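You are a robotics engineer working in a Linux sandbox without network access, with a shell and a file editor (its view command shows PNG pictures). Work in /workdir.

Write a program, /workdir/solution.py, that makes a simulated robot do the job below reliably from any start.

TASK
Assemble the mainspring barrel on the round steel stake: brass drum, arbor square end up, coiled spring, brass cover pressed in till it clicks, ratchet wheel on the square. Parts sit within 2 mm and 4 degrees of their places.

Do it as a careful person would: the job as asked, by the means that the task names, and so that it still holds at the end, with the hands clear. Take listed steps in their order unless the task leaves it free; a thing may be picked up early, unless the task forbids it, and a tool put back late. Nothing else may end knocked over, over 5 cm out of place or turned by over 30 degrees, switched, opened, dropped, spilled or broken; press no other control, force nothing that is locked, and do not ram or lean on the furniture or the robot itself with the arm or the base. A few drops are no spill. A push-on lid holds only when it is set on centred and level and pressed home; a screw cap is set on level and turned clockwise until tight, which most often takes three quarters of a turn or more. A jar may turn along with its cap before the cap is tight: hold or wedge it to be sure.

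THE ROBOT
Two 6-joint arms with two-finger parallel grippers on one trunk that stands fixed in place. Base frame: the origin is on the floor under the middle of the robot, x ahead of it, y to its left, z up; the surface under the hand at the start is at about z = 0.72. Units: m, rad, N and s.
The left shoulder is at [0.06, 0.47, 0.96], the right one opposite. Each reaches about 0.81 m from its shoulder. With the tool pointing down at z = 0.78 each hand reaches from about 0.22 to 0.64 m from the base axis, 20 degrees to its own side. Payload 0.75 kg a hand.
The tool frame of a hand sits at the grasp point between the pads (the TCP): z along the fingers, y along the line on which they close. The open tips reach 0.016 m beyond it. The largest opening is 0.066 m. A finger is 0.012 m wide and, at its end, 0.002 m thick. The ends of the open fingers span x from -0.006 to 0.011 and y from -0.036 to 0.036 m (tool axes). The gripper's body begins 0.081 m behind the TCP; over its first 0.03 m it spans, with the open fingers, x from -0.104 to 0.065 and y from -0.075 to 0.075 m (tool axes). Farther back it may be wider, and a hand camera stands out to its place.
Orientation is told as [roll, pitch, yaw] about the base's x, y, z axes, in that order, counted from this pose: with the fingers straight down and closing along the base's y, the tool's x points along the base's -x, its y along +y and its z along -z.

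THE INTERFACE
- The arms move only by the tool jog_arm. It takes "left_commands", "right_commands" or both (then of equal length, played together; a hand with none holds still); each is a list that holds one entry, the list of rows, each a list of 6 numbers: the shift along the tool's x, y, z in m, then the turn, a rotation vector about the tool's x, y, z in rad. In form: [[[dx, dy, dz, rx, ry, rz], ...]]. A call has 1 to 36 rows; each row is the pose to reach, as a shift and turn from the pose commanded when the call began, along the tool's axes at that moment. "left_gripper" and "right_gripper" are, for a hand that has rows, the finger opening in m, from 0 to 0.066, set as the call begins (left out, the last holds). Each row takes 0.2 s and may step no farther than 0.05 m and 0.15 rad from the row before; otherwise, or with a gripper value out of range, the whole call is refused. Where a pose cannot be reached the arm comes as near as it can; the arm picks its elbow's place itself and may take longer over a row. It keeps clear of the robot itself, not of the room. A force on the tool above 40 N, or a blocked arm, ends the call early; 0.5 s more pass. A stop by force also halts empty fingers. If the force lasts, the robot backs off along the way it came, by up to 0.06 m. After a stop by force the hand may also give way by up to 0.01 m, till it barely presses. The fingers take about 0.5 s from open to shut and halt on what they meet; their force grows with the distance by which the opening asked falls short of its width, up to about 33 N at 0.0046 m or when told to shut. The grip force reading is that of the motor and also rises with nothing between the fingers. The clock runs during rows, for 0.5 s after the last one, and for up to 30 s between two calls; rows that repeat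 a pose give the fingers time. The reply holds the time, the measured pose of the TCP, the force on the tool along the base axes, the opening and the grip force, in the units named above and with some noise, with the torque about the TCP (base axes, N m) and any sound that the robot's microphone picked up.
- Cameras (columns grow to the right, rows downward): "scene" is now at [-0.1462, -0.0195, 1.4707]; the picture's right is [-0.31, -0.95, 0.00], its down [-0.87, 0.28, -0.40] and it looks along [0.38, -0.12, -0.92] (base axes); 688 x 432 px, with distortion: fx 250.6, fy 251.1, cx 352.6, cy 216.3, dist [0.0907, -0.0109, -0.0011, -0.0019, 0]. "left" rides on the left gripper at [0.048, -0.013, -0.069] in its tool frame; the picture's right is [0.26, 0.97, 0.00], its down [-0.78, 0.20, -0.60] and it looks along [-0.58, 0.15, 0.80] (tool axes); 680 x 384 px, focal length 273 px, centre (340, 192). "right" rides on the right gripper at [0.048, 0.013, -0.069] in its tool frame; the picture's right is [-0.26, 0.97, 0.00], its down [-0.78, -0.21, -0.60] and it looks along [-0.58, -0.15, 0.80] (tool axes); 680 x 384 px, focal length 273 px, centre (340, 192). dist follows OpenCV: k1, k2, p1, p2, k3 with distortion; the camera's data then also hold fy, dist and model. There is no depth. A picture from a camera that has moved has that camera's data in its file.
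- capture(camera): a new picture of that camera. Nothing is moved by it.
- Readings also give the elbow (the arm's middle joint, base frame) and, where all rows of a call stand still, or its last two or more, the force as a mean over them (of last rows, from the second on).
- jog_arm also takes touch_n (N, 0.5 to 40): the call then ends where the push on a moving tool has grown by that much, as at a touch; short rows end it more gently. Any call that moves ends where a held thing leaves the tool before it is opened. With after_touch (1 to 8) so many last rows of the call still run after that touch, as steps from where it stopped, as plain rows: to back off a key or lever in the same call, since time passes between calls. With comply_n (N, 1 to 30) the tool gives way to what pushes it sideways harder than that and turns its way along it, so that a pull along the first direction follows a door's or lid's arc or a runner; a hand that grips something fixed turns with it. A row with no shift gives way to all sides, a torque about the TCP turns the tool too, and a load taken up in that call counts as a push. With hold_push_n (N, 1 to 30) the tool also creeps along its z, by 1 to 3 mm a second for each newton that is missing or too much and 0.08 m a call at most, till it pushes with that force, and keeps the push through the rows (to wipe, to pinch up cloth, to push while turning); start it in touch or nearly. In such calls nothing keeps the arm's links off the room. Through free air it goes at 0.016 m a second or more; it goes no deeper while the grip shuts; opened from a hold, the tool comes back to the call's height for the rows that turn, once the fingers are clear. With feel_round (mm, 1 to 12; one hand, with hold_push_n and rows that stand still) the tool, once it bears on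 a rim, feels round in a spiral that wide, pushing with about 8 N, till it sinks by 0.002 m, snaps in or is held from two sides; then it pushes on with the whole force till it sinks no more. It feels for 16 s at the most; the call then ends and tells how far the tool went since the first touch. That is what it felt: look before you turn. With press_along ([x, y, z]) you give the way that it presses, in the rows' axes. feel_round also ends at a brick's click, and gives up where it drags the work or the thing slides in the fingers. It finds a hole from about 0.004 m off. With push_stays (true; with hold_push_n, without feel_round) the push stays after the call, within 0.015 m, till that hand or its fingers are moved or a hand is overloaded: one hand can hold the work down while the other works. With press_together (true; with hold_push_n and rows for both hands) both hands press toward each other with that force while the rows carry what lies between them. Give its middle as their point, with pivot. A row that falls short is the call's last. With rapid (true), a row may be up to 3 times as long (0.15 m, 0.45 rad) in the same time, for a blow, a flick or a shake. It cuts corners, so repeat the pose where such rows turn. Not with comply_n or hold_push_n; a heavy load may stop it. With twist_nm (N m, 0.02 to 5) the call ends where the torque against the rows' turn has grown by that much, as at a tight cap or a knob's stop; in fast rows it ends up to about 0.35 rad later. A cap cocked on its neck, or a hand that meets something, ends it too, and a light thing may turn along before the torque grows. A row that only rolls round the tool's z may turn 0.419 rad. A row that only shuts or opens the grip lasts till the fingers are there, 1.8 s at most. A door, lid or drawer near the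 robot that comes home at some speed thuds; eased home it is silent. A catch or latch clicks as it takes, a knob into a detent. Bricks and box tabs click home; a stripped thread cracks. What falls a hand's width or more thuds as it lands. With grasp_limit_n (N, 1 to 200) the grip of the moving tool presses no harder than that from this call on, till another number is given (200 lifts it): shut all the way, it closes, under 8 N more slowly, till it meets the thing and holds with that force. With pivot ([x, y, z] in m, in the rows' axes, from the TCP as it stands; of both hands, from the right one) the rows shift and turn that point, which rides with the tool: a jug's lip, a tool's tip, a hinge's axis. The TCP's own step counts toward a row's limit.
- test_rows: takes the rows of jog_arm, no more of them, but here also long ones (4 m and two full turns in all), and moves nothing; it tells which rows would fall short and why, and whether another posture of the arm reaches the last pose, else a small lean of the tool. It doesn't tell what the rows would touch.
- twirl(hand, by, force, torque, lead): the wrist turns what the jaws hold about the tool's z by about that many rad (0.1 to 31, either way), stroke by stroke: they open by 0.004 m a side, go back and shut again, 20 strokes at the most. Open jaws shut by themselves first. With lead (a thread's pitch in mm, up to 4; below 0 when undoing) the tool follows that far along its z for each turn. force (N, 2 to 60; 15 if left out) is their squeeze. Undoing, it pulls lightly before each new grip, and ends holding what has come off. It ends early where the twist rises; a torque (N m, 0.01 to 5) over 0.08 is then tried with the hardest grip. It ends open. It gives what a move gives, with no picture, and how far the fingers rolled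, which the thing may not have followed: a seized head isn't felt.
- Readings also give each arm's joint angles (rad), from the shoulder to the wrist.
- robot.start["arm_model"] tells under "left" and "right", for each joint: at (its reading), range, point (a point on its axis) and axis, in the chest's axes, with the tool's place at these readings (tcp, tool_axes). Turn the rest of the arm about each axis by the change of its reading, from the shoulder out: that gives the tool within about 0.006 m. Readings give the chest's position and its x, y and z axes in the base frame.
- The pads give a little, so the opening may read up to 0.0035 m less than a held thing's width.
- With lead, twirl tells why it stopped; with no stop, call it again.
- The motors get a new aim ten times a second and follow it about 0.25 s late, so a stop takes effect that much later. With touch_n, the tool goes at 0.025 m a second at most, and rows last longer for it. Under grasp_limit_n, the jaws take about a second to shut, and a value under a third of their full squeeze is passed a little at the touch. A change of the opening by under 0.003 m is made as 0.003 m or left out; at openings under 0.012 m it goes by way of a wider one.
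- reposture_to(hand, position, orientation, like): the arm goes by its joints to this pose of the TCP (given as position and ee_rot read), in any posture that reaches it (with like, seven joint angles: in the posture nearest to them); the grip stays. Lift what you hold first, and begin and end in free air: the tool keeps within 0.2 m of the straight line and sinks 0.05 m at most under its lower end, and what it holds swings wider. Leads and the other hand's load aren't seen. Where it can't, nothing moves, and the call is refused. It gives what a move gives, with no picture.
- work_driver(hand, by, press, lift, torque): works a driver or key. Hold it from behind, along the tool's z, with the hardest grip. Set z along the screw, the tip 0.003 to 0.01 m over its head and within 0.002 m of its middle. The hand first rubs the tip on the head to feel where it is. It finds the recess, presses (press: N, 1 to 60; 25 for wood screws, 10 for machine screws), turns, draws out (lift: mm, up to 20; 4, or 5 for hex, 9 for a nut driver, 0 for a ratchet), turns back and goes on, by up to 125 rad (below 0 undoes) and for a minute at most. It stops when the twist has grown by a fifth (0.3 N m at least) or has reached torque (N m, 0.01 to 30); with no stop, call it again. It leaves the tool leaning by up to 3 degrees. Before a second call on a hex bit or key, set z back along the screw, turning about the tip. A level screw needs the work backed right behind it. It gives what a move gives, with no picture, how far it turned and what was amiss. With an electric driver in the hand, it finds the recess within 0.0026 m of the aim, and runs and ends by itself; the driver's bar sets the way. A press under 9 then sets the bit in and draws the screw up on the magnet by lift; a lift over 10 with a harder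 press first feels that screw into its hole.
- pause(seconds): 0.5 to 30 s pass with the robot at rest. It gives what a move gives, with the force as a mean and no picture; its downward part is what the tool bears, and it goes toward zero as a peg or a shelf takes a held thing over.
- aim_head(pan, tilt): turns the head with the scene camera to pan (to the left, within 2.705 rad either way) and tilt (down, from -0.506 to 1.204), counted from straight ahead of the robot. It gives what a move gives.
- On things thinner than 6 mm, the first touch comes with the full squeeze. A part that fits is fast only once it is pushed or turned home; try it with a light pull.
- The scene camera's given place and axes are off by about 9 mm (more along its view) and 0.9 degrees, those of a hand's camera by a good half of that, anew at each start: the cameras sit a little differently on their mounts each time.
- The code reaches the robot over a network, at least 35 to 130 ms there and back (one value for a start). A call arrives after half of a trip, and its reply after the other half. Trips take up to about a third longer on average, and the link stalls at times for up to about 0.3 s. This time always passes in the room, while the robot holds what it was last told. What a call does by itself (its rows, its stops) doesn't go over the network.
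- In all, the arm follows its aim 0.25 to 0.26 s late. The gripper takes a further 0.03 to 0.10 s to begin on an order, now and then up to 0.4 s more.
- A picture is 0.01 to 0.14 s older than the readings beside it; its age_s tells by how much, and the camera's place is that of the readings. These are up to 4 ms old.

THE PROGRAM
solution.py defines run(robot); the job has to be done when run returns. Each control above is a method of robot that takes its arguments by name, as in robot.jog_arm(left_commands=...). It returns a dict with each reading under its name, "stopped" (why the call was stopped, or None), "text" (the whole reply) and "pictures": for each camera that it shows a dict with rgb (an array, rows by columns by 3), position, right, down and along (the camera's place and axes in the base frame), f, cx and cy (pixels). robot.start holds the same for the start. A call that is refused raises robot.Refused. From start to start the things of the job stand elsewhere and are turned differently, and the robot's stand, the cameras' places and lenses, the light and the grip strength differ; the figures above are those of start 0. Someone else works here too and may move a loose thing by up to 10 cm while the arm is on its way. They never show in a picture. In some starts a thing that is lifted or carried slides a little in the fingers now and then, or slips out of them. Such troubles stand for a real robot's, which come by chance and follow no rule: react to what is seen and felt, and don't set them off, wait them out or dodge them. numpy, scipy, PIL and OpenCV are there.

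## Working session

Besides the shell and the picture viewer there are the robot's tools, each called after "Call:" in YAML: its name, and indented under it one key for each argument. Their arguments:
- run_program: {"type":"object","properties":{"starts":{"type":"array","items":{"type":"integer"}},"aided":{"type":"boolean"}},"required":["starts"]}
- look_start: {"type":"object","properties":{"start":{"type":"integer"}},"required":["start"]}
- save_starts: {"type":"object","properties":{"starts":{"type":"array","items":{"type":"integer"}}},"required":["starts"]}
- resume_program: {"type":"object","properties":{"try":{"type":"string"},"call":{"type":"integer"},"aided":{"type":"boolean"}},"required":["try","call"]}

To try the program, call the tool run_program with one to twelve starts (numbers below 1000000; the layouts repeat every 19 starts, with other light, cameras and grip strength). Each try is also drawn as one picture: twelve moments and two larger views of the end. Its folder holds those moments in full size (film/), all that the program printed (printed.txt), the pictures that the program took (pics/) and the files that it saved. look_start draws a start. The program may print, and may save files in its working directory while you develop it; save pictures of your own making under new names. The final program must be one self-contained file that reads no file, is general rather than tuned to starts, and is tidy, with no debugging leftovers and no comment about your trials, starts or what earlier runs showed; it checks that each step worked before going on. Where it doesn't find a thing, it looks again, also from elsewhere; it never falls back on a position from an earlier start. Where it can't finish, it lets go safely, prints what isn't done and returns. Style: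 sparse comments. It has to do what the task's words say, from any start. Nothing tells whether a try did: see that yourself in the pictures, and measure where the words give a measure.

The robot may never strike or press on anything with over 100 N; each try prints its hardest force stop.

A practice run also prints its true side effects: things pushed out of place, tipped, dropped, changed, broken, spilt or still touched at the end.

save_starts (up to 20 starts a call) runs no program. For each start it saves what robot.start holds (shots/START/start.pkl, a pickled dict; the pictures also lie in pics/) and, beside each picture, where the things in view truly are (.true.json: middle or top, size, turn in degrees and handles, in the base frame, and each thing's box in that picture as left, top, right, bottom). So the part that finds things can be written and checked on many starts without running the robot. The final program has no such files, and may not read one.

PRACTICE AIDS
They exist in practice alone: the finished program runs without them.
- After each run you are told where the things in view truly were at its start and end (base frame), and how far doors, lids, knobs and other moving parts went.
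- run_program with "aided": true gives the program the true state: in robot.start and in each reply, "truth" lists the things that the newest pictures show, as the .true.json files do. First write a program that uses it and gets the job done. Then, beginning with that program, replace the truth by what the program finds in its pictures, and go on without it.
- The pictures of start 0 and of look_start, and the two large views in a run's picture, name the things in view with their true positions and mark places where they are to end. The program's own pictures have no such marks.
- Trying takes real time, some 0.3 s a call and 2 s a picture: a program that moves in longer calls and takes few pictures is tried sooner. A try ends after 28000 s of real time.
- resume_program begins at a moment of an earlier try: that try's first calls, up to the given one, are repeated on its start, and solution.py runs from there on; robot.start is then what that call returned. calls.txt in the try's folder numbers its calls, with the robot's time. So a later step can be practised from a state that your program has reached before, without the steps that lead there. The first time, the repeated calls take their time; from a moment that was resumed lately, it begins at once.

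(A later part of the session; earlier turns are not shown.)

View /workdir/tmp/m0.png

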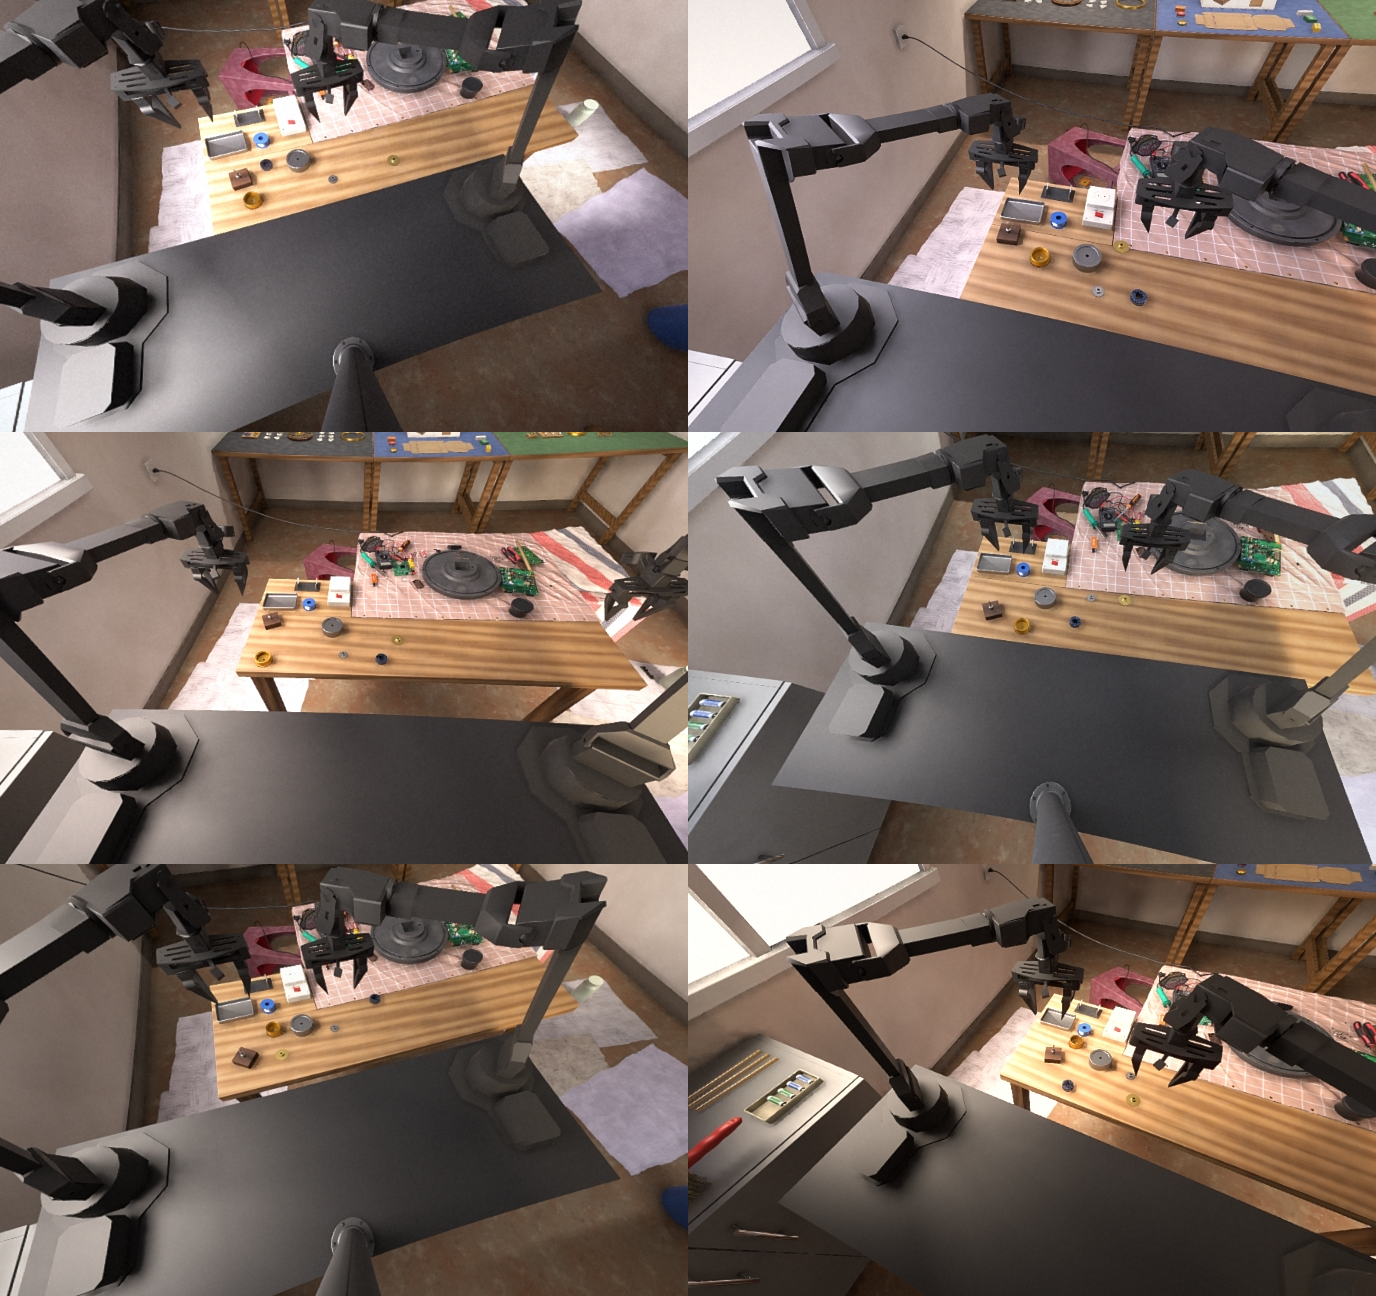

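View /workdir/tmp/m6.png

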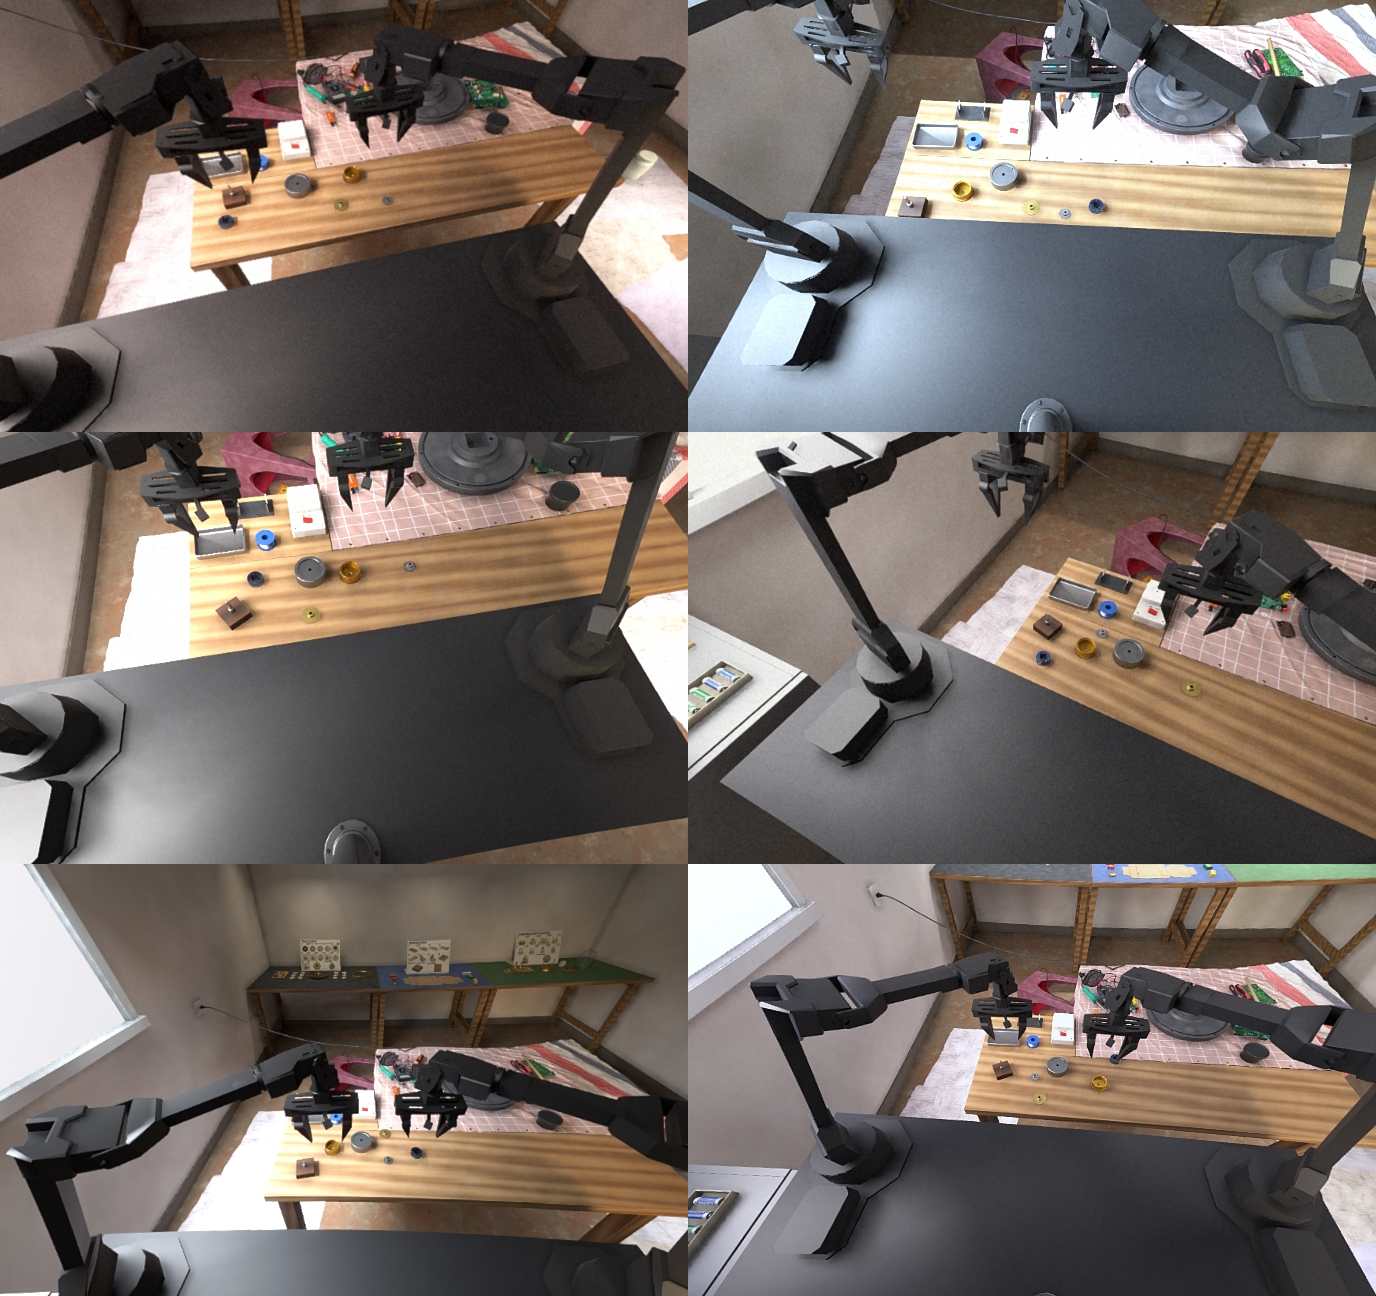

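View /workdir/tmp/m12.png

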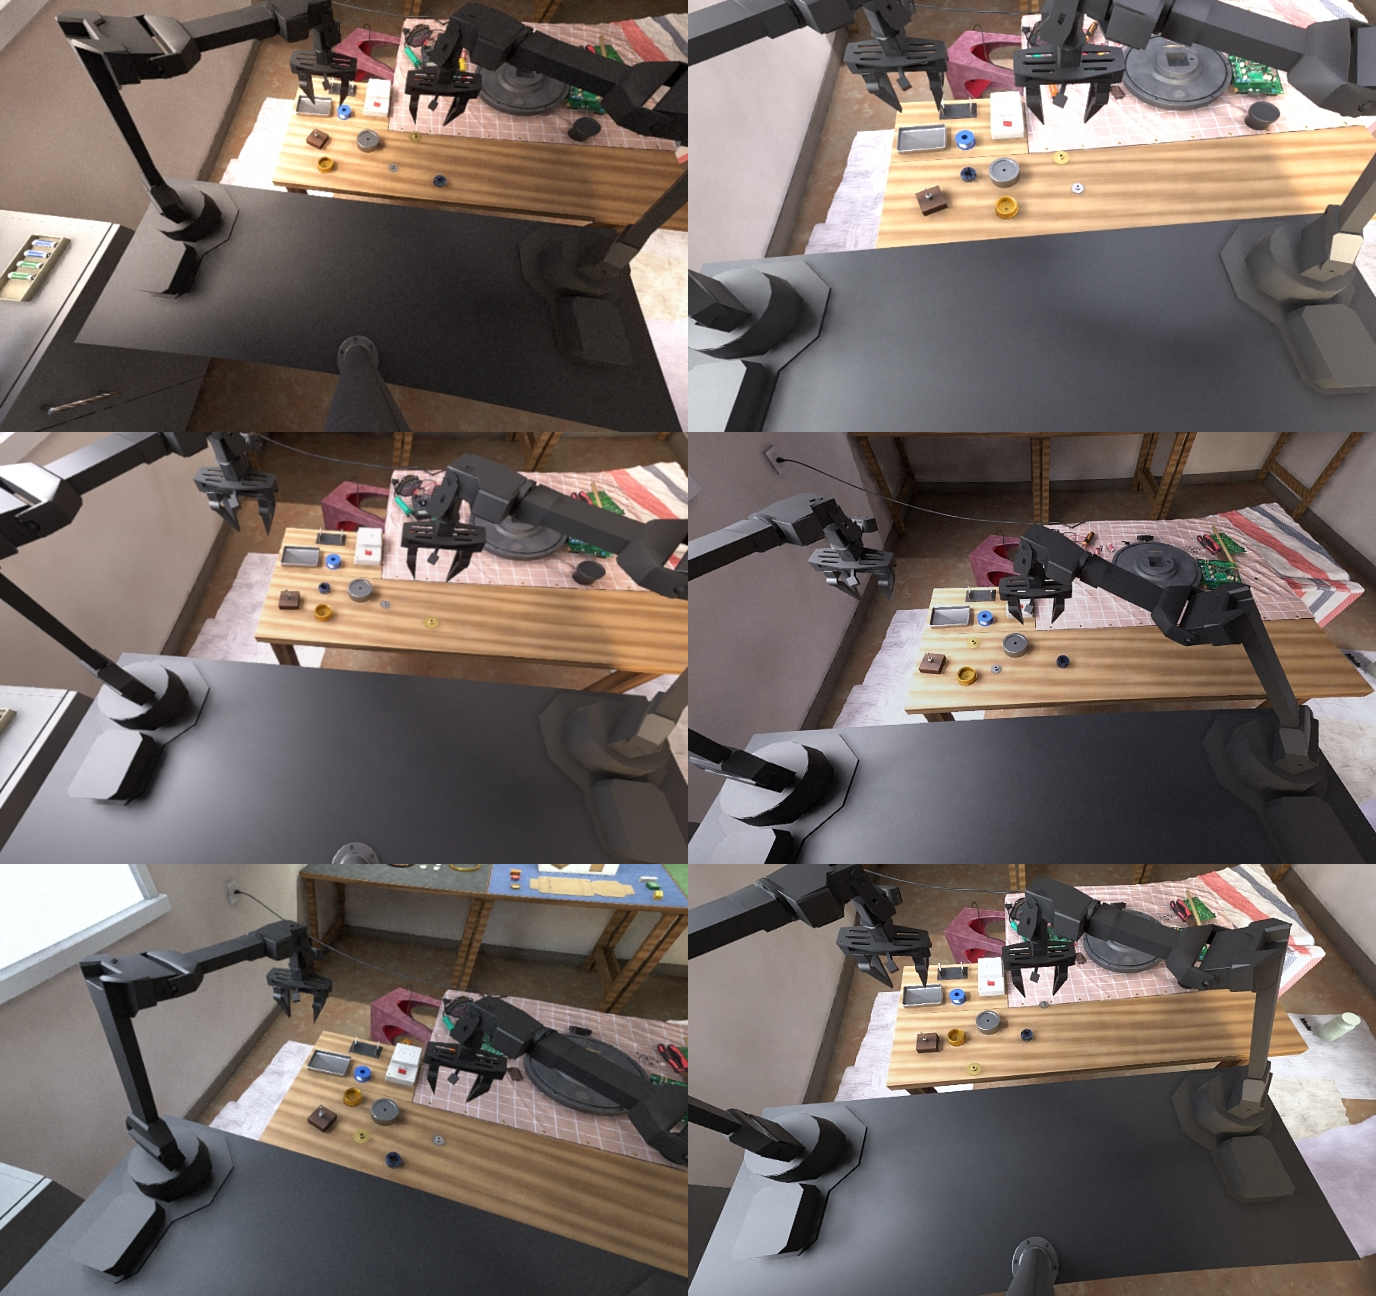

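```bash
cd /workdir; cat > solution.py <<'EOF'
import numpy as np, pickle, time, os
from scipy.spatial.transform import Rotation as Rot
R0=np.diag([-1.,1,-1])
def rpy(e): return Rot.from_euler('xyz',e).as_matrix()@R0
LOG=[]
class Arm:
    def __init__(s,robot,side):
        s.r=robot; s.side=side; s.last=robot.start
        s.p=np.array(robot.start[side+'_position']); s.R=rpy(robot.start[side+'_ee_rot'])
    def go(s,p,R,speed=0.03,turn=0.12,hold=2,**kw):
        d=s.R.T@(np.array(p)-s.p); w=Rot.from_matrix(s.R.T@R).as_rotvec()
        n=int(max(1,np.ceil(np.linalg.norm(d)/speed),np.ceil(np.linalg.norm(w)/turn)))
        rows=[list(np.r_[d,w]*min(1,(i+1)/n)) for i in range(n+hold)]
        t=time.time()
        r=s.r.jog_arm(**{s.side+'_commands':[rows]},**kw)
        s.p=np.array(p); s.R=R; s.last=r
        print('go',np.round(p,4),'->',r[s.side+'_position'],r[s.side+'_ee_rot'],r[s.side+'_contact_force'],r['stopped'],list(r['pictures']),round(time.time()-t,2),r['time_s'])
        LOG.append(('go',s.side,s.p,s.R,r))
        return r
    def cap(s,c=None):
        t=time.time()
        r=s.r.capture(camera=c or s.side)
        LOG.append(('cap',s.side,s.p,s.R,r))
        return r
def run(robot):
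    print(os.getcwd(),os.listdir('.'),os.path.exists('/workdir/layouts.txt'))
    print(robot.start.keys()); print(dir(robot))
    T={t['name']:t for t in robot.start['truth']}
    L=Arm(robot,'left'); Rr=Arm(robot,'right')
    r=Rr.go([0.35,-0.35,1.0],R0)
    print(r['text']); print(r.keys())
    for n in ['toothed barrel drum','barrel arbor','coiled mainspring','round steel stake']:
        c=np.array(T[n]['centre']); top=T[n]['foot_top_z'][1]
        L.go([c[0],c[1],0.88],R0)
        r=L.cap()
        L.go([c[0],c[1],top+0.035],R0)
        r=L.cap()
        L.go([c[0],c[1],0.88],R0)
    print(r['text']); print(r.keys()); print(r['truth'])
    L.go([0.35,0.3,1.0],R0)
    for n in ['ratchet wheel','barrel cover']:
        c=np.array(T[n]['centre']); top=T[n]['foot_top_z'][1]
        Rr.go([c[0],c[1],0.88],R0)
        r=Rr.cap()
        Rr.go([c[0],c[1],top+0.03],R0)
        r=Rr.cap()
        Rr.go([c[0],c[1],0.88],R0)
    pickle.dump(LOG,open('log.pkl','wb'))
EOF
```

```text
(no output)
```

Call:
run_program:
  starts: [0]
  aided: true

```text
start 0: the program ran to its end; ended at 40 s after 32 calls; force stops 0; side effects: none; picture: runs/002_start0/film.png
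truly, at the start (base frame, m): toothed barrel drum middle [0.315, 0.176, 0.731], turned 76.0 degrees; barrel arbor middle [0.405, 0.2, 0.758], turned -85.0 degrees; coiled mainspring middle [0.44, 0.11, 0.727], turned 66.0 degrees; ratchet wheel middle [0.32, -0.096, 0.726], turned 10.0 degrees; barrel cover middle [0.33, -0.326, 0.725], turned 128.0 degrees; arbor block middle [0.405, 0.2, 0.731], turned -85.0 degrees; round steel stake middle [0.42, 0.0, 0.735], turned -90.0 degrees; solder reel middle [0.545, 0.105, 0.732], turned 90.0 degrees; socket switch middle [0.578, -0.016, 0.751], turned to -12.0 degrees (shut -12.0, open 12.0); steel parts tray middle [0.56, 0.225, 0.729], turned 92.0 degrees; soldering iron rest middle [0.67, 0.13, 0.736], turned 90.0 degrees; lighter button middle [0.687, -0.162, 0.725], slid to -0.0 (shut 0.0, open 0.004)
truly, at the end (base frame, m): toothed barrel drum middle [0.265, 0.119, 0.731], turned 78.0 degrees; barrel arbor middle [0.405, 0.2, 0.758], turned -85.0 degrees; coiled mainspring middle [0.44, 0.11, 0.727], turned 66.0 degrees; ratchet wheel middle [0.32, -0.096, 0.726], turned 10.0 degrees; barrel cover middle [0.33, -0.326, 0.725], turned 128.0 degrees; arbor block middle [0.405, 0.2, 0.731], turned -85.0 degrees; steel parts tray middle [0.56, 0.225, 0.729], turned 92.0 degrees; round steel stake middle [0.42, 0.0, 0.735], turned -90.0 degrees; solder reel middle [0.545, 0.105, 0.732], turned 90.0 degrees; movement cover middle [0.706, -0.357, 0.722], turned 19.0 degrees; socket switch middle [0.578, -0.016, 0.751], turned to -12.0 degrees (shut -12.0, open 12.0); lighter button middle [0.687, -0.162, 0.725], slid to -0.0 (shut 0.0, open 0.004); large plain gear middle [0.739, -0.302, 0.721], turned 90.0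 degrees; soldering iron rest middle [0.67, 0.13, 0.736], turned 90.0 degrees
truly, parts that move: socket switch turns from -12 (shut) to 12 (open) degrees: -12 at the start, -12 to -12 on the way, -12 at the end; lighter button slides from 0 (shut) to 4 (open) mm: -0 at the start, -0 to -0 on the way, -0 at the end; red power button slides from 0 (shut) to 3 (open) mm: -0 at the start, -0 to -0 on the way, -0 at the end
0.096, 0.726], 'size': [0.033, 0.033, 0.011], 'yaw': 10.0, 'tilt': 0, 'foot_top_z': [0.72, 0.731]}, {'name': 'barrel cover', 'centre': [0.33, -0.326, 0.725], 'size': [0.047, 0.047, 0.011], 'yaw': 128.0, 'tilt': 0, 'foot_top_z': [0.72, 0.731]}, {'name': 'round steel stake', 'centre': [0.42, 0.0, 0.735], 'size': [0.08, 0.08, 0.03], 'yaw': -90.0, 'tilt': 0, 'foot_top_z': [0.72, 0.75]}, {'name': 'socket switch', 'centre': [0.578, -0.016, 0.751], 'moves': 'turns', 'axis': [-1.0, 0.0, 0.0], 'pivot': [0.578, -0.015, 0.749], 'now': -12.0, 'shut_open': [-12.0, 12.0]}, {'name': 'solder reel', 'centre': [0.545, 0.105, 0.732], 'size': [0.052, 0.052, 0.024], 'yaw': 90.0, 'tilt': 0, 'foot_top_z': [0.72, 0.744]}, {'name': 'arbor block', 'centre': [0.405, 0.2, 0.731], 'size': [0.06, 0.06, 0.022], 'yaw': -85.0, 'tilt': 0, 'foot_top_z': [0.72, 0.742]}, {'name': 'steel parts tray', 'centre': [0.56, 0.225, 0.729], 'size': [0.13, 0.09, 0.018], 'yaw': 92.0, 'tilt': 0, 'foot_top_z': [0.72, 0.738]}, {'name': 'soldering iron rest', 'centre': [0.67, 0.13, 0.736], 'size': [0.11, 0.06, 0.032], 'yaw': 90.0, 'tilt': 0, 'foot_top_z': [0.72, 0.752]}, {'name': 'lighter button', 'centre': [0.687, -0.162, 0.725], 'moves': 'slides', 'axis': [0.99, 0.11, 0.0], 'now': -0.0, 'shut_open': [0.0, 0.004]}, {'name': 'orange lighter', 'centre': [0.723, -0.164, 0.725], 'size': [0.078, 0.023, 0.011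], 'yaw': -174.0, 'tilt': 0, 'foot_top_z': [0.72, 0.731]}, {'name': 'large plain gear', 'centre': [0.739, -0.302, 0.721], 'size': [0.018, 0.017, 0.003], 'yaw': 90.0, 'tilt': 0, 'foot_top_z': [0.72, 0.723]}, {'name': 'movement cover', 'centre': [0.706, -0.357, 0.722], 'size': [0.059, 0.038, 0.004], 'yaw': 19.0, 'tilt': 0, 'foot_top_z': [0.72, 0.724]}]
go [0.35 0.3  1.  ] -> [0.3556, 0.2989, 0.9953] [0.002, 0.009, 0.0] [5.3, -2.5, 0.7] None [] 2.58 27.1
go [ 0.32  -0.096  0.88 ] -> [0.3209, -0.0954, 0.8843] [0.002, -0.004, 0.0] [-4.4, -6.7, -0.4] None [] 1.59 30.0
go [ 0.32  -0.096  0.761] -> [0.321, -0.093, 0.7697] [0.011, -0.01, -0.002] [-0.5, 1.3, 2.1] None [] 1.2 31.8
go [ 0.32  -0.096  0.88 ] -> [0.3175, -0.0987, 0.8651] [-0.024, 0.016, -0.002] [-0.4, -0.7, -3.9] None [] 1.24 33.7
go [ 0.33  -0.326  0.88 ] -> [0.328, -0.324, 0.8774] [0.0, 0.012, 0.0] [5.5, 3.3, -0.5] None [] 1.64 36.2
go [ 0.33  -0.326  0.761] -> [0.3334, -0.3204, 0.7664] [0.014, -0.012, -0.005] [2.0, 0.0, 2.7] None [] 1.07 38.0
go [ 0.33  -0.326  0.88 ] -> [0.3241, -0.3251, 0.8743] [0.001, 0.017, 0.0] [-1.3, -0.1, -4.3] None [] 1.34 39.8
```

```bash
cd /workdir; ls -R runs | head -80; cut -c1-300 runs/002_start0/printed.txt; cat runs/002_start0/calls.txt | cut -c1-200
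```

```text
runs:
002_start0

runs/002_start0:
calls.txt
film
film.png
log.pkl
pics
printed.txt
solution.py

runs/002_start0/film:
00_0s.png
01_7s.png
02_7s.png
03_12s.png
04_18s.png
05_18s.png
06_24s.png
07_24s.png
08_30s.png
09_36s.png
10_36s.png
11_40s.png

runs/002_start0/pics:
000_left.json
000_left.png
000_right.json
000_right.png
000_scene.json
000_scene.png
003_left.json
003_left.png
006_left.json
006_left.png
009_left.json
009_left.png
011_left.json
011_left.png
015_left.json
015_left.png
017_left.json
017_left.png
021_left.json
021_left.png
023_left.json
023_left.png
029_right.json
029_right.png
031_right.json
031_right.png
035_right.json
035_right.png
037_right.json
037_right.png
/workdir/runs/002_start0 ['.link', 'solution.py', 'printed.txt', 'pics'] True
dict_keys(['stopped', 'text', 'time_s', 'left_position', 'left_ee_rot', 'left_contact_force', 'left_wrist_torque', 'left_gripper_width', 'left_finger_force', 'left_joint angles', 'left_elbow', 'right_position', 'right_ee_rot', 'right_contact_force', 'right_wrist_torque', 'right_gripper_width', 'righ
['Refused', '__class__', '__delattr__', '__dict__', '__dir__', '__doc__', '__eq__', '__firstlineno__', '__format__', '__ge__', '__getattr__', '__getattribute__', '__getstate__', '__gt__', '__hash__', '__init__', '__init_subclass__', '__le__', '__lt__', '__module__', '__ne__', '__new__', '__reduce__'
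go [ 0.35 -0.35  1.  ] -> [0.352, -0.3478, 0.9967] [0.002, 0.014, 0.0] [6.0, 2.5, 0.6] None [] 1.48 2.6
time_s: 2.6
left_position: [0.3716, 0.1918, 1.0313]
left_ee_rot: [0.007, 0.009, -0.003]
left_contact_force: [0.1, -0.6, 0.0]
left_mean force: [0.11, 0.23, -0.16]
left_wrist_torque: [-0.02, -0.08, 0.01]
left_gripper_width: 0.066
left_finger_force: 0.2
left_joint angles: [0.728, 0.208, 0.0, 1.398, 0.002, 1.548, 0.724]
left_elbow: [0.15, 0.3899, 1.241]
right_position: [0.352, -0.3478, 0.9967]
right_ee_rot: [0.002, 0.014, 0.0]
right_contact_force: [6.0, 2.5, 0.6]
right_mean force: [5.28, 2.08, 1.67]
right_wrist_torque: [-0.1, 0.13, 0.01]
right_gripper_width: 0.066
right_finger_force: 0.1
right_joint angles: [0.393, -0.108, 0.0, 1.909, 0.007, 1.354, 0.389]
right_elbow: [0.0852, -0.4599, 1.2652]
right joints allow a turn about the tool's z of: [2.618, -3.316]
chest position: [-0.0, -0.0001, 0.9599]
chest axes: [[1.0, 0.0, 0.0], [0.0, 1.0, 0.0], [0.0, 0.0, 1.0]]
head pan, tilt: [-0.311, 1.161]
dict_keys(['stopped', 'text', 'time_s', 'left_position', 'left_ee_rot', 'left_contact_force', 'left_mean force', 'left_wrist_torque', 'left_gripper_width', 'left_finger_force', 'left_joint angles', 'left_elbow', 'right_position', 'right_ee_rot', 'right_contact_force', 'right_mean force', 'right_wris
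go [0.315 0.176 0.88 ] -> [0.3175, 0.1739, 0.8868] [-0.01, -0.009, -0.002] [1.3, -0.8, 2.6] None [] 1.22 4.7
go [0.315 0.176 0.778] -> [0.3194, 0.174, 0.7837] [-0.01, -0.009, 0.0] [1.1, -1.9, 2.9] None [] 1.46 6.5
go [0.315 0.176 0.88 ] -> [0.314, 0.1784, 0.8692] [0.023, 0.019, 0.0] [-0.1, 0.8, -4.3] None [] 1.25 8.3
go [0.405 0.2   0.88 ] -> [0.4028, 0.199, 0.8832] [-0.002, -0.002, -0.002] [-6.2, 4.4, -1.3] None [] 1.09 10.1
go [0.405 0.2   0.822] -> [0.4074, 0.1967, 0.8297] [-0.007, -0.009, -0.002] [2.1, -1.5, 2.3] None [] 0.83 11.5
go [0.405 0.2   0.88 ] -> [0.4029, 0.2025, 0.8659] [0.021, 0.026, -0.002] [-0.5, 0.4, -5.2] None [] 1.14 12.9
go [0.44 0.11 0.88] -> [0.4385, 0.1103, 0.8831] [0.0, 0.0, -0.001] [-7.0, 6.7, -1.6] None [] 0.99 14.7
go [0.44 0.11 0.77] -> [0.441, 0.1075, 0.7752] [-0.005, -0.005, -0.001] [-0.1, -1.5, 2.3] None [] 1.29 16.5
go [0.44 0.11 0.88] -> [0.4356, 0.1135, 0.8615] [0.028, 0.03, 0.0] [-0.8, 0.5, -3.7] None [] 1.18 18.3
go [0.42 0.   0.88] -> [0.422, -0.0004, 0.8877] [-0.012, -0.011, -0.003] [0.4, -0.6, 1.7] None [] 1.79 20.1
go [0.42  0.    0.785] -> [0.4204, -0.0003, 0.7927] [-0.005, -0.005, -0.002] [2.3, -3.6, 1.7] None [] 1.25 21.9
go [0.42 0.   0.88] -> [0.4209, -0.0003, 0.8738] [0.007, 0.005, -0.002] [2.4, -3.6, -0.6] None [] 1.14 23.7
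taken
dict_keys(['stopped', 'text', 'taken', 'truth', 'pictures'])
[{'name': 'toothed barrel drum', 'centre': [0.265, 0.119, 0.731], 'size': [0.06, 0.06, 0.023], 'yaw': 78.0, 'tilt': 0, 'foot_top_z': [0.72, 0.743]}, {'name': 'barrel arbor', 'centre': [0.405, 0.2, 0.758], 'size': [0.014, 0.014, 0.057], 'yaw': -85.0, 'tilt': 0, 'foot_top_z': [0.73, 0.787]}, {'name': 
go [0.35 0.3  1.  ] -> [0.3556, 0.2989, 0.9953] [0.002, 0.009, 0.0] [5.3, -2.5, 0.7] None [] 2.58 27.1
go [ 0.32  -0.096  0.88 ] -> [0.3209, -0.0954, 0.8843] [0.002, -0.004, 0.0] [-4.4, -6.7, -0.4] None [] 1.59 30.0
go [ 0.32  -0.096  0.761] -> [0.321, -0.093, 0.7697] [0.011, -0.01, -0.002] [-0.5, 1.3, 2.1] None [] 1.2 31.8
go [ 0.32  -0.096  0.88 ] -> [0.3175, -0.0987, 0.8651] [-0.024, 0.016, -0.002] [-0.4, -0.7, -3.9] None [] 1.24 33.7
go [ 0.33  -0.326  0.88 ] -> [0.328, -0.324, 0.8774] [0.0, 0.012, 0.0] [5.5, 3.3, -0.5] None [] 1.64 36.2
go [ 0.33  -0.326  0.761] -> [0.3334, -0.3204, 0.7664] [0.014, -0.012, -0.005] [2.0, 0.0, 2.7] None [] 1.07 38.0
go [ 0.33  -0.326  0.88 ] -> [0.3241, -0.3251, 0.8743] [0.001, 0.017, 0.0] [-1.3, -0.1, -4.3] None [] 1.34 39.8
1 2.6 s jog_arm
2 4.7 s jog_arm
3 4.8 s capture
4 6.5 s jog_arm
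5 6.6 s capture
6 8.3 s jog_arm
7 10.1 s jog_arm
8 10.1 s capture
9 11.5 s jog_arm
10 11.6 s capture
11 12.9 s jog_arm
12 14.7 s jog_arm
13 14.7 s capture
14 16.5 s jog_arm
15 16.6 s capture
16 18.3 s jog_arm
17 20.1 s jog_arm
18 20.1 s capture
19 21.9 s jog_arm
20 21.9 s capture
21 23.7 s jog_arm
22 27.1 s jog_arm
23 30.0 s jog_arm
24 30.1 s capture
25 31.8 s jog_arm
26 31.9 s capture
27 33.7 s jog_arm
28 36.2 s jog_arm
29 36.3 s capture
30 38.0 s jog_arm
31 38.1 s capture
32 39.8 s jog_arm
```

View /workdir/runs/002_start0/film.png

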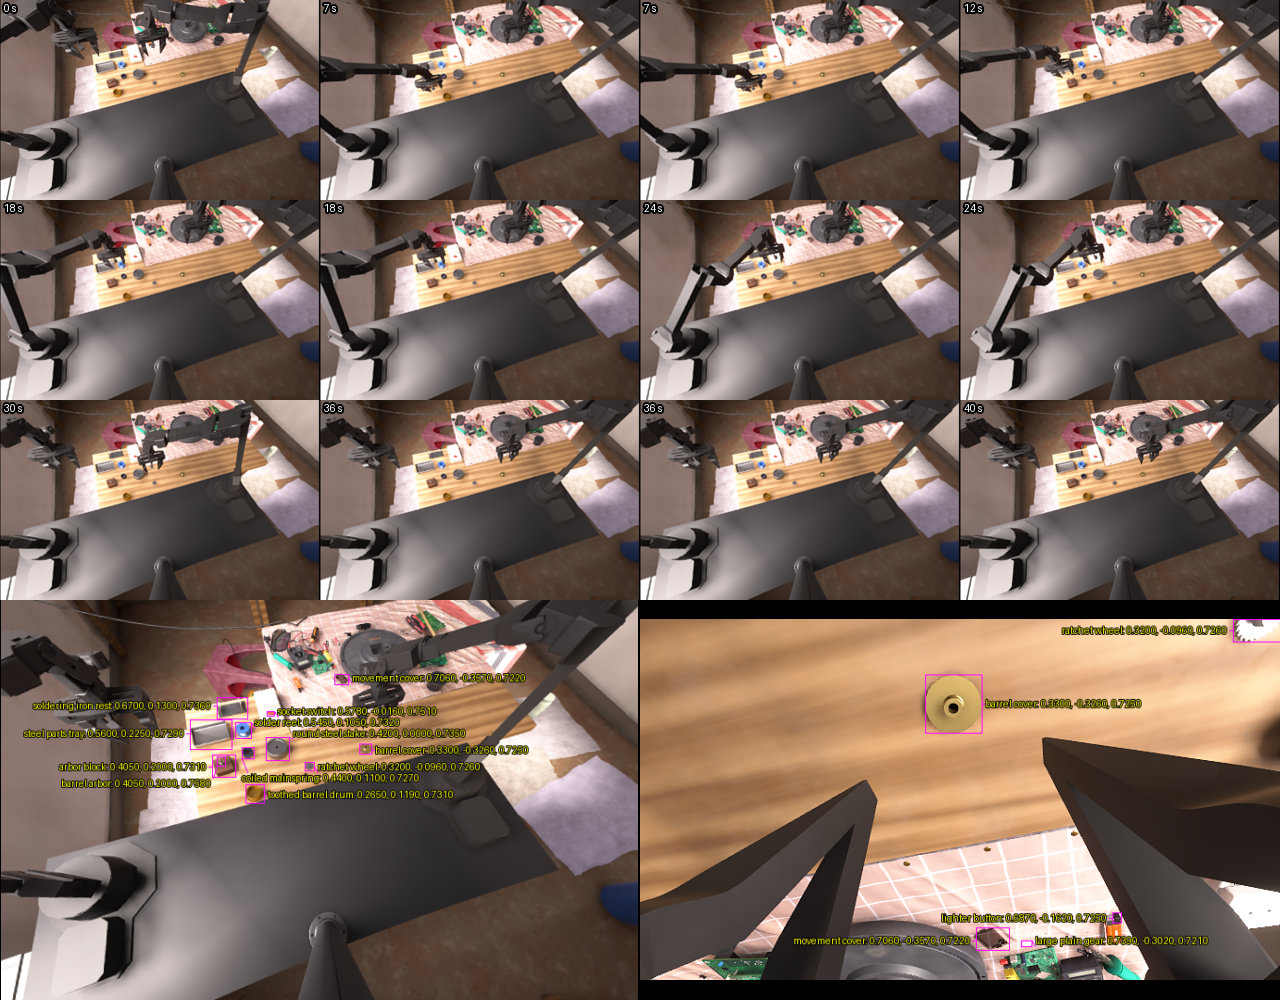

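```bash
cd /workdir; cat > mont.py <<'EOF'
import sys, cv2, numpy as np
# mont.py out cols scale [crop x0,y0,x1,y1] files...
out,cols,sc=sys.argv[1],int(sys.argv[2]),float(sys.argv[3]); fs=sys.argv[4:]
crop=None
if ',' in fs[0]: crop=list(map(int,fs[0].split(','))); fs=fs[1:]
ims=[]
for f in fs:
    m=cv2.imread(f)
    if crop: m=m[crop[1]:crop[3],crop[0]:crop[2]]
    m=cv2.resize(m,None,fx=sc,fy=sc,interpolation=cv2.INTER_CUBIC if sc>1 else cv2.INTER_AREA)
    cv2.putText(m,f.split('/')[-1][:-4],(3,14),0,0.5,(0,255,0),1)
    ims.append(m)
h=max(m.shape[0] for m in ims); w=max(m.shape[1] for m in ims)
ims=[cv2.copyMakeBorder(m,0,h-m.shape[0],0,w-m.shape[1],0) for m in ims]
while len(ims)%cols: ims.append(np.zeros_like(ims[0]))
cv2.imwrite(out,np.vstack([np.hstack(ims[i:i+cols]) for i in range(0,len(ims),cols)]))
EOF
P=runs/002_start0/pics; python3 mont.py tmp/a.png 2 1 $P/006_left.png $P/011_left.png $P/017_left.png $P/023_left.png $P/031_right.png $P/037_right.png
```

```text
(no output)
```

View /workdir/tmp/a.png

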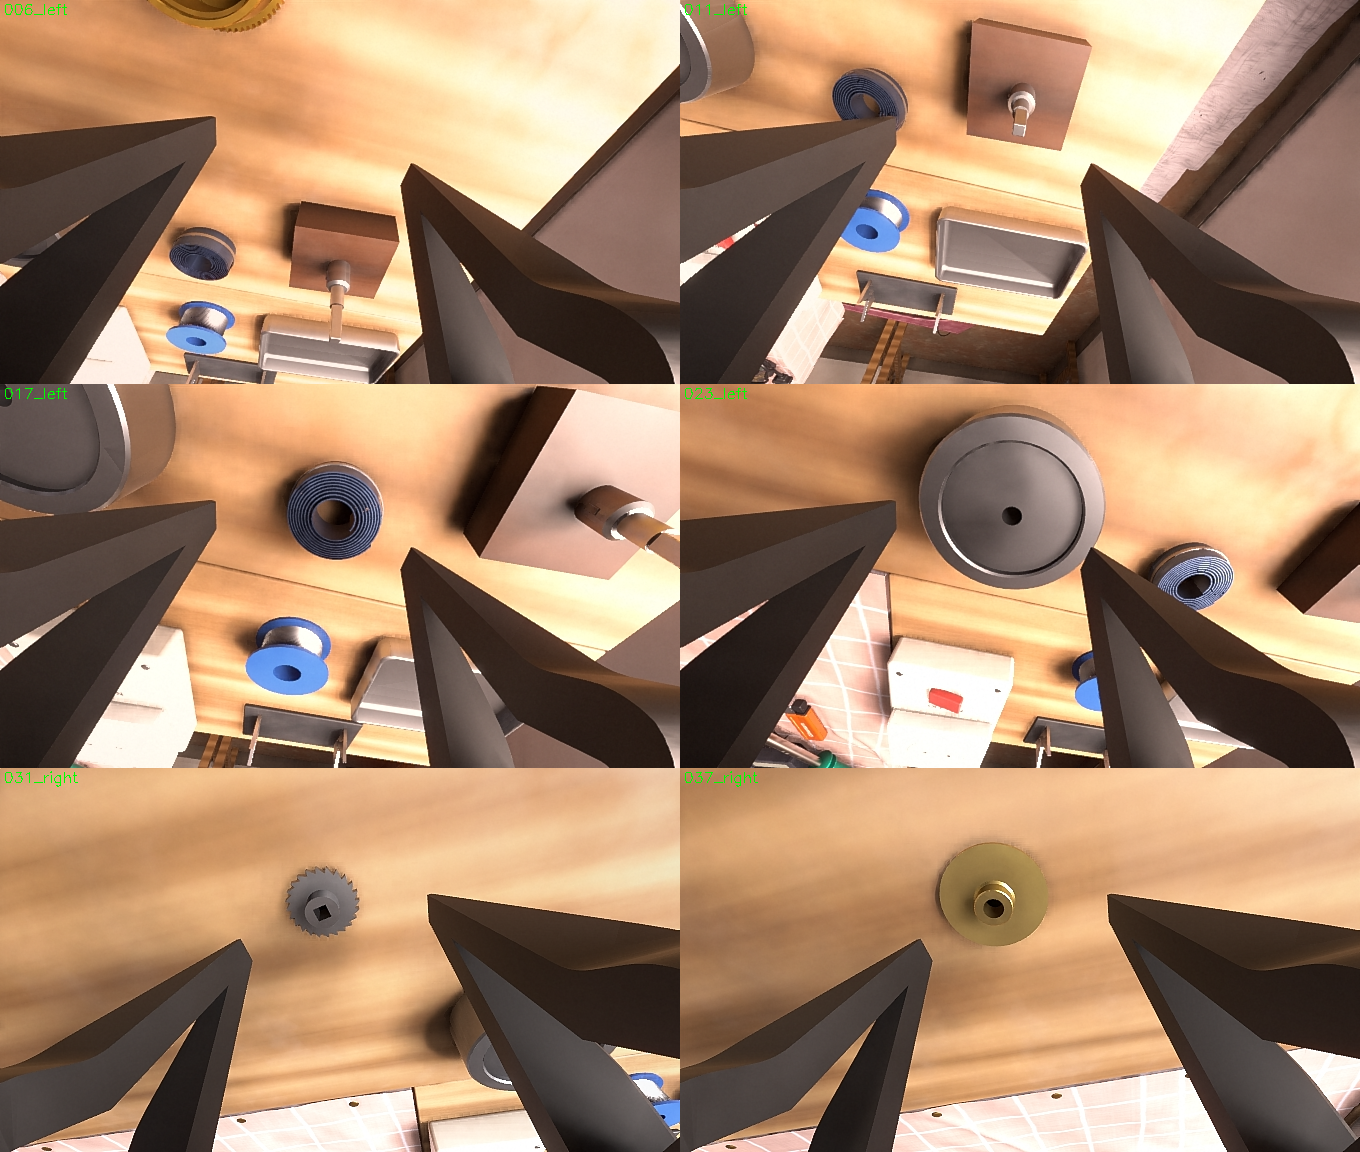

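```bash
cd /workdir; cat > explib.py <<'EOF'
import numpy as np, pickle, time, os
from scipy.spatial.transform import Rotation as Rot
R0=np.diag([-1.,1,-1])
def rpy(e): return Rot.from_euler('xyz',e).as_matrix()@R0
LOG=[]
TR={}
def note(r):
    for t in r.get('truth',[]): TR[t['name']]=t
class Arm:
    def __init__(s,robot,side):
        s.r=robot; s.side=side; s.last=robot.start; note(robot.start)
        s.p=np.array(robot.start[side+'_position']); s.R=rpy(robot.start[side+'_ee_rot'])
    @property
    def pm(s): return np.array(s.last[s.side+'_position'])
    @property
    def Rm(s): return rpy(s.last[s.side+'_ee_rot'])
    def go(s,p,R=None,speed=0.03,turn=0.12,hold=2,quiet=False,**kw):
        if R is None: R=s.R
        d=s.R.T@(np.array(p)-s.p); w=Rot.from_matrix(s.R.T@R).as_rotvec()
        n=int(max(1,np.ceil(np.linalg.norm(d)/speed),np.ceil(np.linalg.norm(w)/turn)))
        rows=[list(np.r_[d,w]*min(1,(i+1)/n)) for i in range(n+hold)]
        if 'grip' in kw: kw[s.side+'_gripper']=kw.pop('grip')
        r=s.r.jog_arm(**{s.side+'_commands':[rows]},**kw)
        s.p=np.array(p); s.R=R; s.last=r; note(r)
        if not quiet: print('go',np.round(p,4),'->',r[s.side+'_position'],r[s.side+'_ee_rot'],r[s.side+'_contact_force'],r[s.side+'_gripper_width'],r['stopped'],r['time_s'])
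        LOG.append(('go',s.side,s.p,s.R,r))
        return r
    def settle(s,p,R=None,n=2):
        if R is None: R=s.R
        s.go(p,R)
        for i in range(n):
            e=np.array(p)-s.pm
            if np.linalg.norm(e)<0.002: break
            s.go(s.p+e,R)
    def cap(s,c=None):
        r=s.r.capture(camera=c or s.side); note(r)
        LOG.append(('cap',s.side,s.p,s.R,r,s.last))
        return r
def save(): pickle.dump(LOG,open('log.pkl','wb'))
EOF
cat > solution.py <<'EOF'
import sys; sys.path.insert(0,'/workdir')
from explib import *
def run(robot):
    L=Arm(robot,'left'); Rr=Arm(robot,'right')
    r=Rr.go([0.35,-0.35,1.0],R0)
    L.go([0.33,0.15,0.9],R0); L.go([0.33,0.15,0.89],R0); L.cap(); L.cap('scene')
    def views(A,n,yaws):
        c=np.array(TR[n]['centre']); top=TR[n]['foot_top_z'][1]
        for yaw in yaws:
            Z=Rot.from_euler('z',yaw).as_matrix()
            A.go([c[0],c[1],0.86],rpy([0,0,yaw]))
            A.go([c[0],c[1],top+0.018],rpy([0,0,yaw])); A.cap()
            A.go(np.array([c[0],c[1],top+0.018])+Z@[0.0,0,0],rpy([0,0.5,yaw])); A.cap()
            A.go(np.array([c[0],c[1],max(top+0.015,0.775)])+Z@[0.005,0,0],rpy([0,-0.5,yaw])); A.cap()
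            A.go(np.array([c[0],c[1],max(top+0.012,0.785)])+Z@[0.005,0,0],rpy([0,-0.8,yaw])); A.cap()
            A.go([c[0],c[1],0.86],rpy([0,-0.3,yaw]))
    views(L,'toothed barrel drum',[-1.0])
    views(L,'barrel arbor',[-1.0])
    views(L,'coiled mainspring',[0])
    views(L,'round steel stake',[0])
    L.go([0.35,0.3,1.0],R0)
    views(Rr,'ratchet wheel',[1.0])
    views(Rr,'barrel cover',[0.5])
    save()
EOF
```

```text
(no output)
```

Call:
run_program:
  starts: [0]
  aided: true

```text
start 0: the program ran to its end; ended at 79 s after 66 calls; force stops 1, the hardest at 73 N; side effects: none; picture: runs/003_start0/film.png
truly, at the start (base frame, m): toothed barrel drum middle [0.315, 0.176, 0.731], turned 76.0 degrees; barrel arbor middle [0.405, 0.2, 0.758], turned -85.0 degrees; coiled mainspring middle [0.44, 0.11, 0.727], turned 66.0 degrees; ratchet wheel middle [0.32, -0.096, 0.726], turned 10.0 degrees; barrel cover middle [0.33, -0.326, 0.725], turned 128.0 degrees; arbor block middle [0.405, 0.2, 0.731], turned -85.0 degrees; round steel stake middle [0.42, 0.0, 0.735], turned -90.0 degrees; solder reel middle [0.545, 0.105, 0.732], turned 90.0 degrees; socket switch middle [0.578, -0.016, 0.751], turned to -12.0 degrees (shut -12.0, open 12.0); steel parts tray middle [0.56, 0.225, 0.729], turned 92.0 degrees; soldering iron rest middle [0.67, 0.13, 0.736], turned 90.0 degrees; lighter button middle [0.687, -0.162, 0.725], slid to -0.0 (shut 0.0, open 0.004)
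truly, at the end (base frame, m): toothed barrel drum middle [0.315, 0.176, 0.731], turned 76.0 degrees; barrel arbor middle [0.405, 0.2, 0.758], turned -85.0 degrees; coiled mainspring middle [0.44, 0.11, 0.727], turned 66.0 degrees; ratchet wheel middle [0.32, -0.096, 0.726], turned 10.0 degrees; barrel cover middle [0.329, -0.326, 0.725], turned 128.0 degrees; arbor block middle [0.405, 0.2, 0.731], turned -85.0 degrees; round steel stake middle [0.42, 0.0, 0.735], turned -90.0 degrees; steel parts tray middle [0.56, 0.225, 0.729], turned 92.0 degrees; solder reel middle [0.545, 0.105, 0.732], turned 90.0 degrees; movement cover middle [0.706, -0.357, 0.722], turned 19.0 degrees; socket switch middle [0.578, -0.016, 0.751], turned to -12.0 degrees (shut -12.0, open 12.0); lighter button middle [0.687, -0.162, 0.725], slid to -0.0 (shut 0.0, open 0.004); large plain gear middle [0.739, -0.302, 0.721], turned 90.0 degrees; orange lighter middle [0.723, -0.164, 0.725], turned -174.0 degrees
truly, parts that move: socket switch turns from -12 (shut) to 12 (open) degrees: -12 at the start, -12 to -12 on the way, -12 at the end; lighter button slides from 0 (shut) to 4 (open) mm: -0 at the start, -0 to -0 on the way, -0 at the end; red power button slides from 0 (shut) to 3 (open) mm: -0 at the start, -0 to -0 on the way, -0 at the end
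.152] [3.5, -5.3, -3.8] 0.066 None 36.2
go [0.445 0.11  0.785] -> [0.382, 0.0566, 0.7948] [-0.434, -0.883, 0.321] [0.5, -0.1, 2.7] 0.066 None 37.8
go [0.44 0.11 0.86] -> [0.3621, 0.0834, 0.843] [-0.248, -0.396, 0.082] [-0.6, 0.8, -5.1] 0.066 None 39.8
go [0.42 0.   0.86] -> [0.3459, -0.025, 0.8882] [-0.255, -0.128, 0.012] [-4.5, 7.2, -0.3] 0.066 None 41.5
go [0.42  0.    0.768] -> [0.3558, -0.0472, 0.7991] [-0.25, -0.124, 0.009] [-4.3, 8.9, 1.6] 0.066 None 43.3
go [0.42  0.    0.768] -> [0.3552, -0.052, 0.7992] [-0.276, 0.354, -0.119] [-5.1, 5.3, 1.7] 0.066 None 45.3
go [0.425 0.    0.775] -> [0.3589, -0.0449, 0.7874] [-0.281, -0.599, 0.143] [1.8, -7.2, -3.3] 0.066 None 48.1
go [0.425 0.    0.785] -> [0.3598, -0.0494, 0.8201] [-0.44, -0.883, 0.324] [0.9, -1.0, 1.0] 0.066 None 49.8
go [0.42 0.   0.86] -> [0.3401, -0.0246, 0.8622] [-0.243, -0.4, 0.077] [0.5, 0.9, -3.7] 0.066 None 51.8
go [0.35 0.3  1.  ] -> [0.2627, 0.2955, 0.9324] [-0.261, -0.122, 0.008] [2.6, -2.6, -1.2] 0.066 None 55.2
go [ 0.32  -0.096  0.86 ] -> [0.3213, -0.0995, 0.8596] [0.0, -0.002, 0.993] [-3.0, -5.4, 0.9] 0.066 None 58.1
go [ 0.32  -0.096  0.749] -> [0.3239, -0.0945, 0.7551] [-0.002, -0.014, 0.994] [-0.2, -0.2, 2.5] 0.066 None 59.9
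go [ 0.32  -0.096  0.749] -> [0.3218, -0.0952, 0.7536] [0.0, 0.489, 0.997] [-6.6, -7.5, 2.5] 0.066 None 61.9
go [ 0.3227 -0.0918  0.775 ] -> [0.3214, -0.0932, 0.7674] [-0.002, -0.482, 0.998] [4.2, 4.7, -4.0] 0.066 None 64.7
go [ 0.3227 -0.0918  0.785 ] -> [0.3215, -0.094, 0.7697] [-0.007, -0.538, 0.996] [4.4, 4.5, -3.3] 0.066 None 65.9
go [ 0.32  -0.096  0.86 ] -> [0.3208, -0.0935, 0.7705] [-0.007, -0.539, 1.0] [2.6, 2.8, -4.1] 0.066 None 66.8
go [ 0.33  -0.326  0.86 ] -> [0.3431, -0.2983, 0.7428] [0.135, -0.267, 0.511] [2.9, 12.5, 10.8] 0.0643 None 69.4
go [ 0.33  -0.326  0.749] -> [0.3434, -0.2982, 0.7432] [0.154, -0.276, 0.478] [-2.4, -0.1, 8.3] 0.0653 stopped in row 2 (right hand): the force on the tool passed its limit at 73 N (the readings are from after the stop); the commanded pose is now the measured one 70.3
go [ 0.33  -0.326  0.749] -> [0.3451, -0.3005, 0.7445] [0.141, 0.211, 0.552] [-5.0, -2.3, 1.5] 0.066 None 72.3
go [ 0.3344 -0.3236  0.775 ] -> [0.3483, -0.3019, 0.7718] [0.201, -0.782, 0.386] [3.0, 1.5, 2.4] 0.066 None 75.5
go [ 0.3344 -0.3236  0.785 ] -> [0.3468, -0.304, 0.7811] [0.3, -1.072, 0.267] [3.2, 1.3, 2.0] 0.066 None 77.1
go [ 0.33  -0.326  0.86 ] -> [0.3197, -0.3275, 0.8403] [0.174, -0.555, 0.438] [1.0, 0.4, -2.3] 0.066 None 79.3
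```

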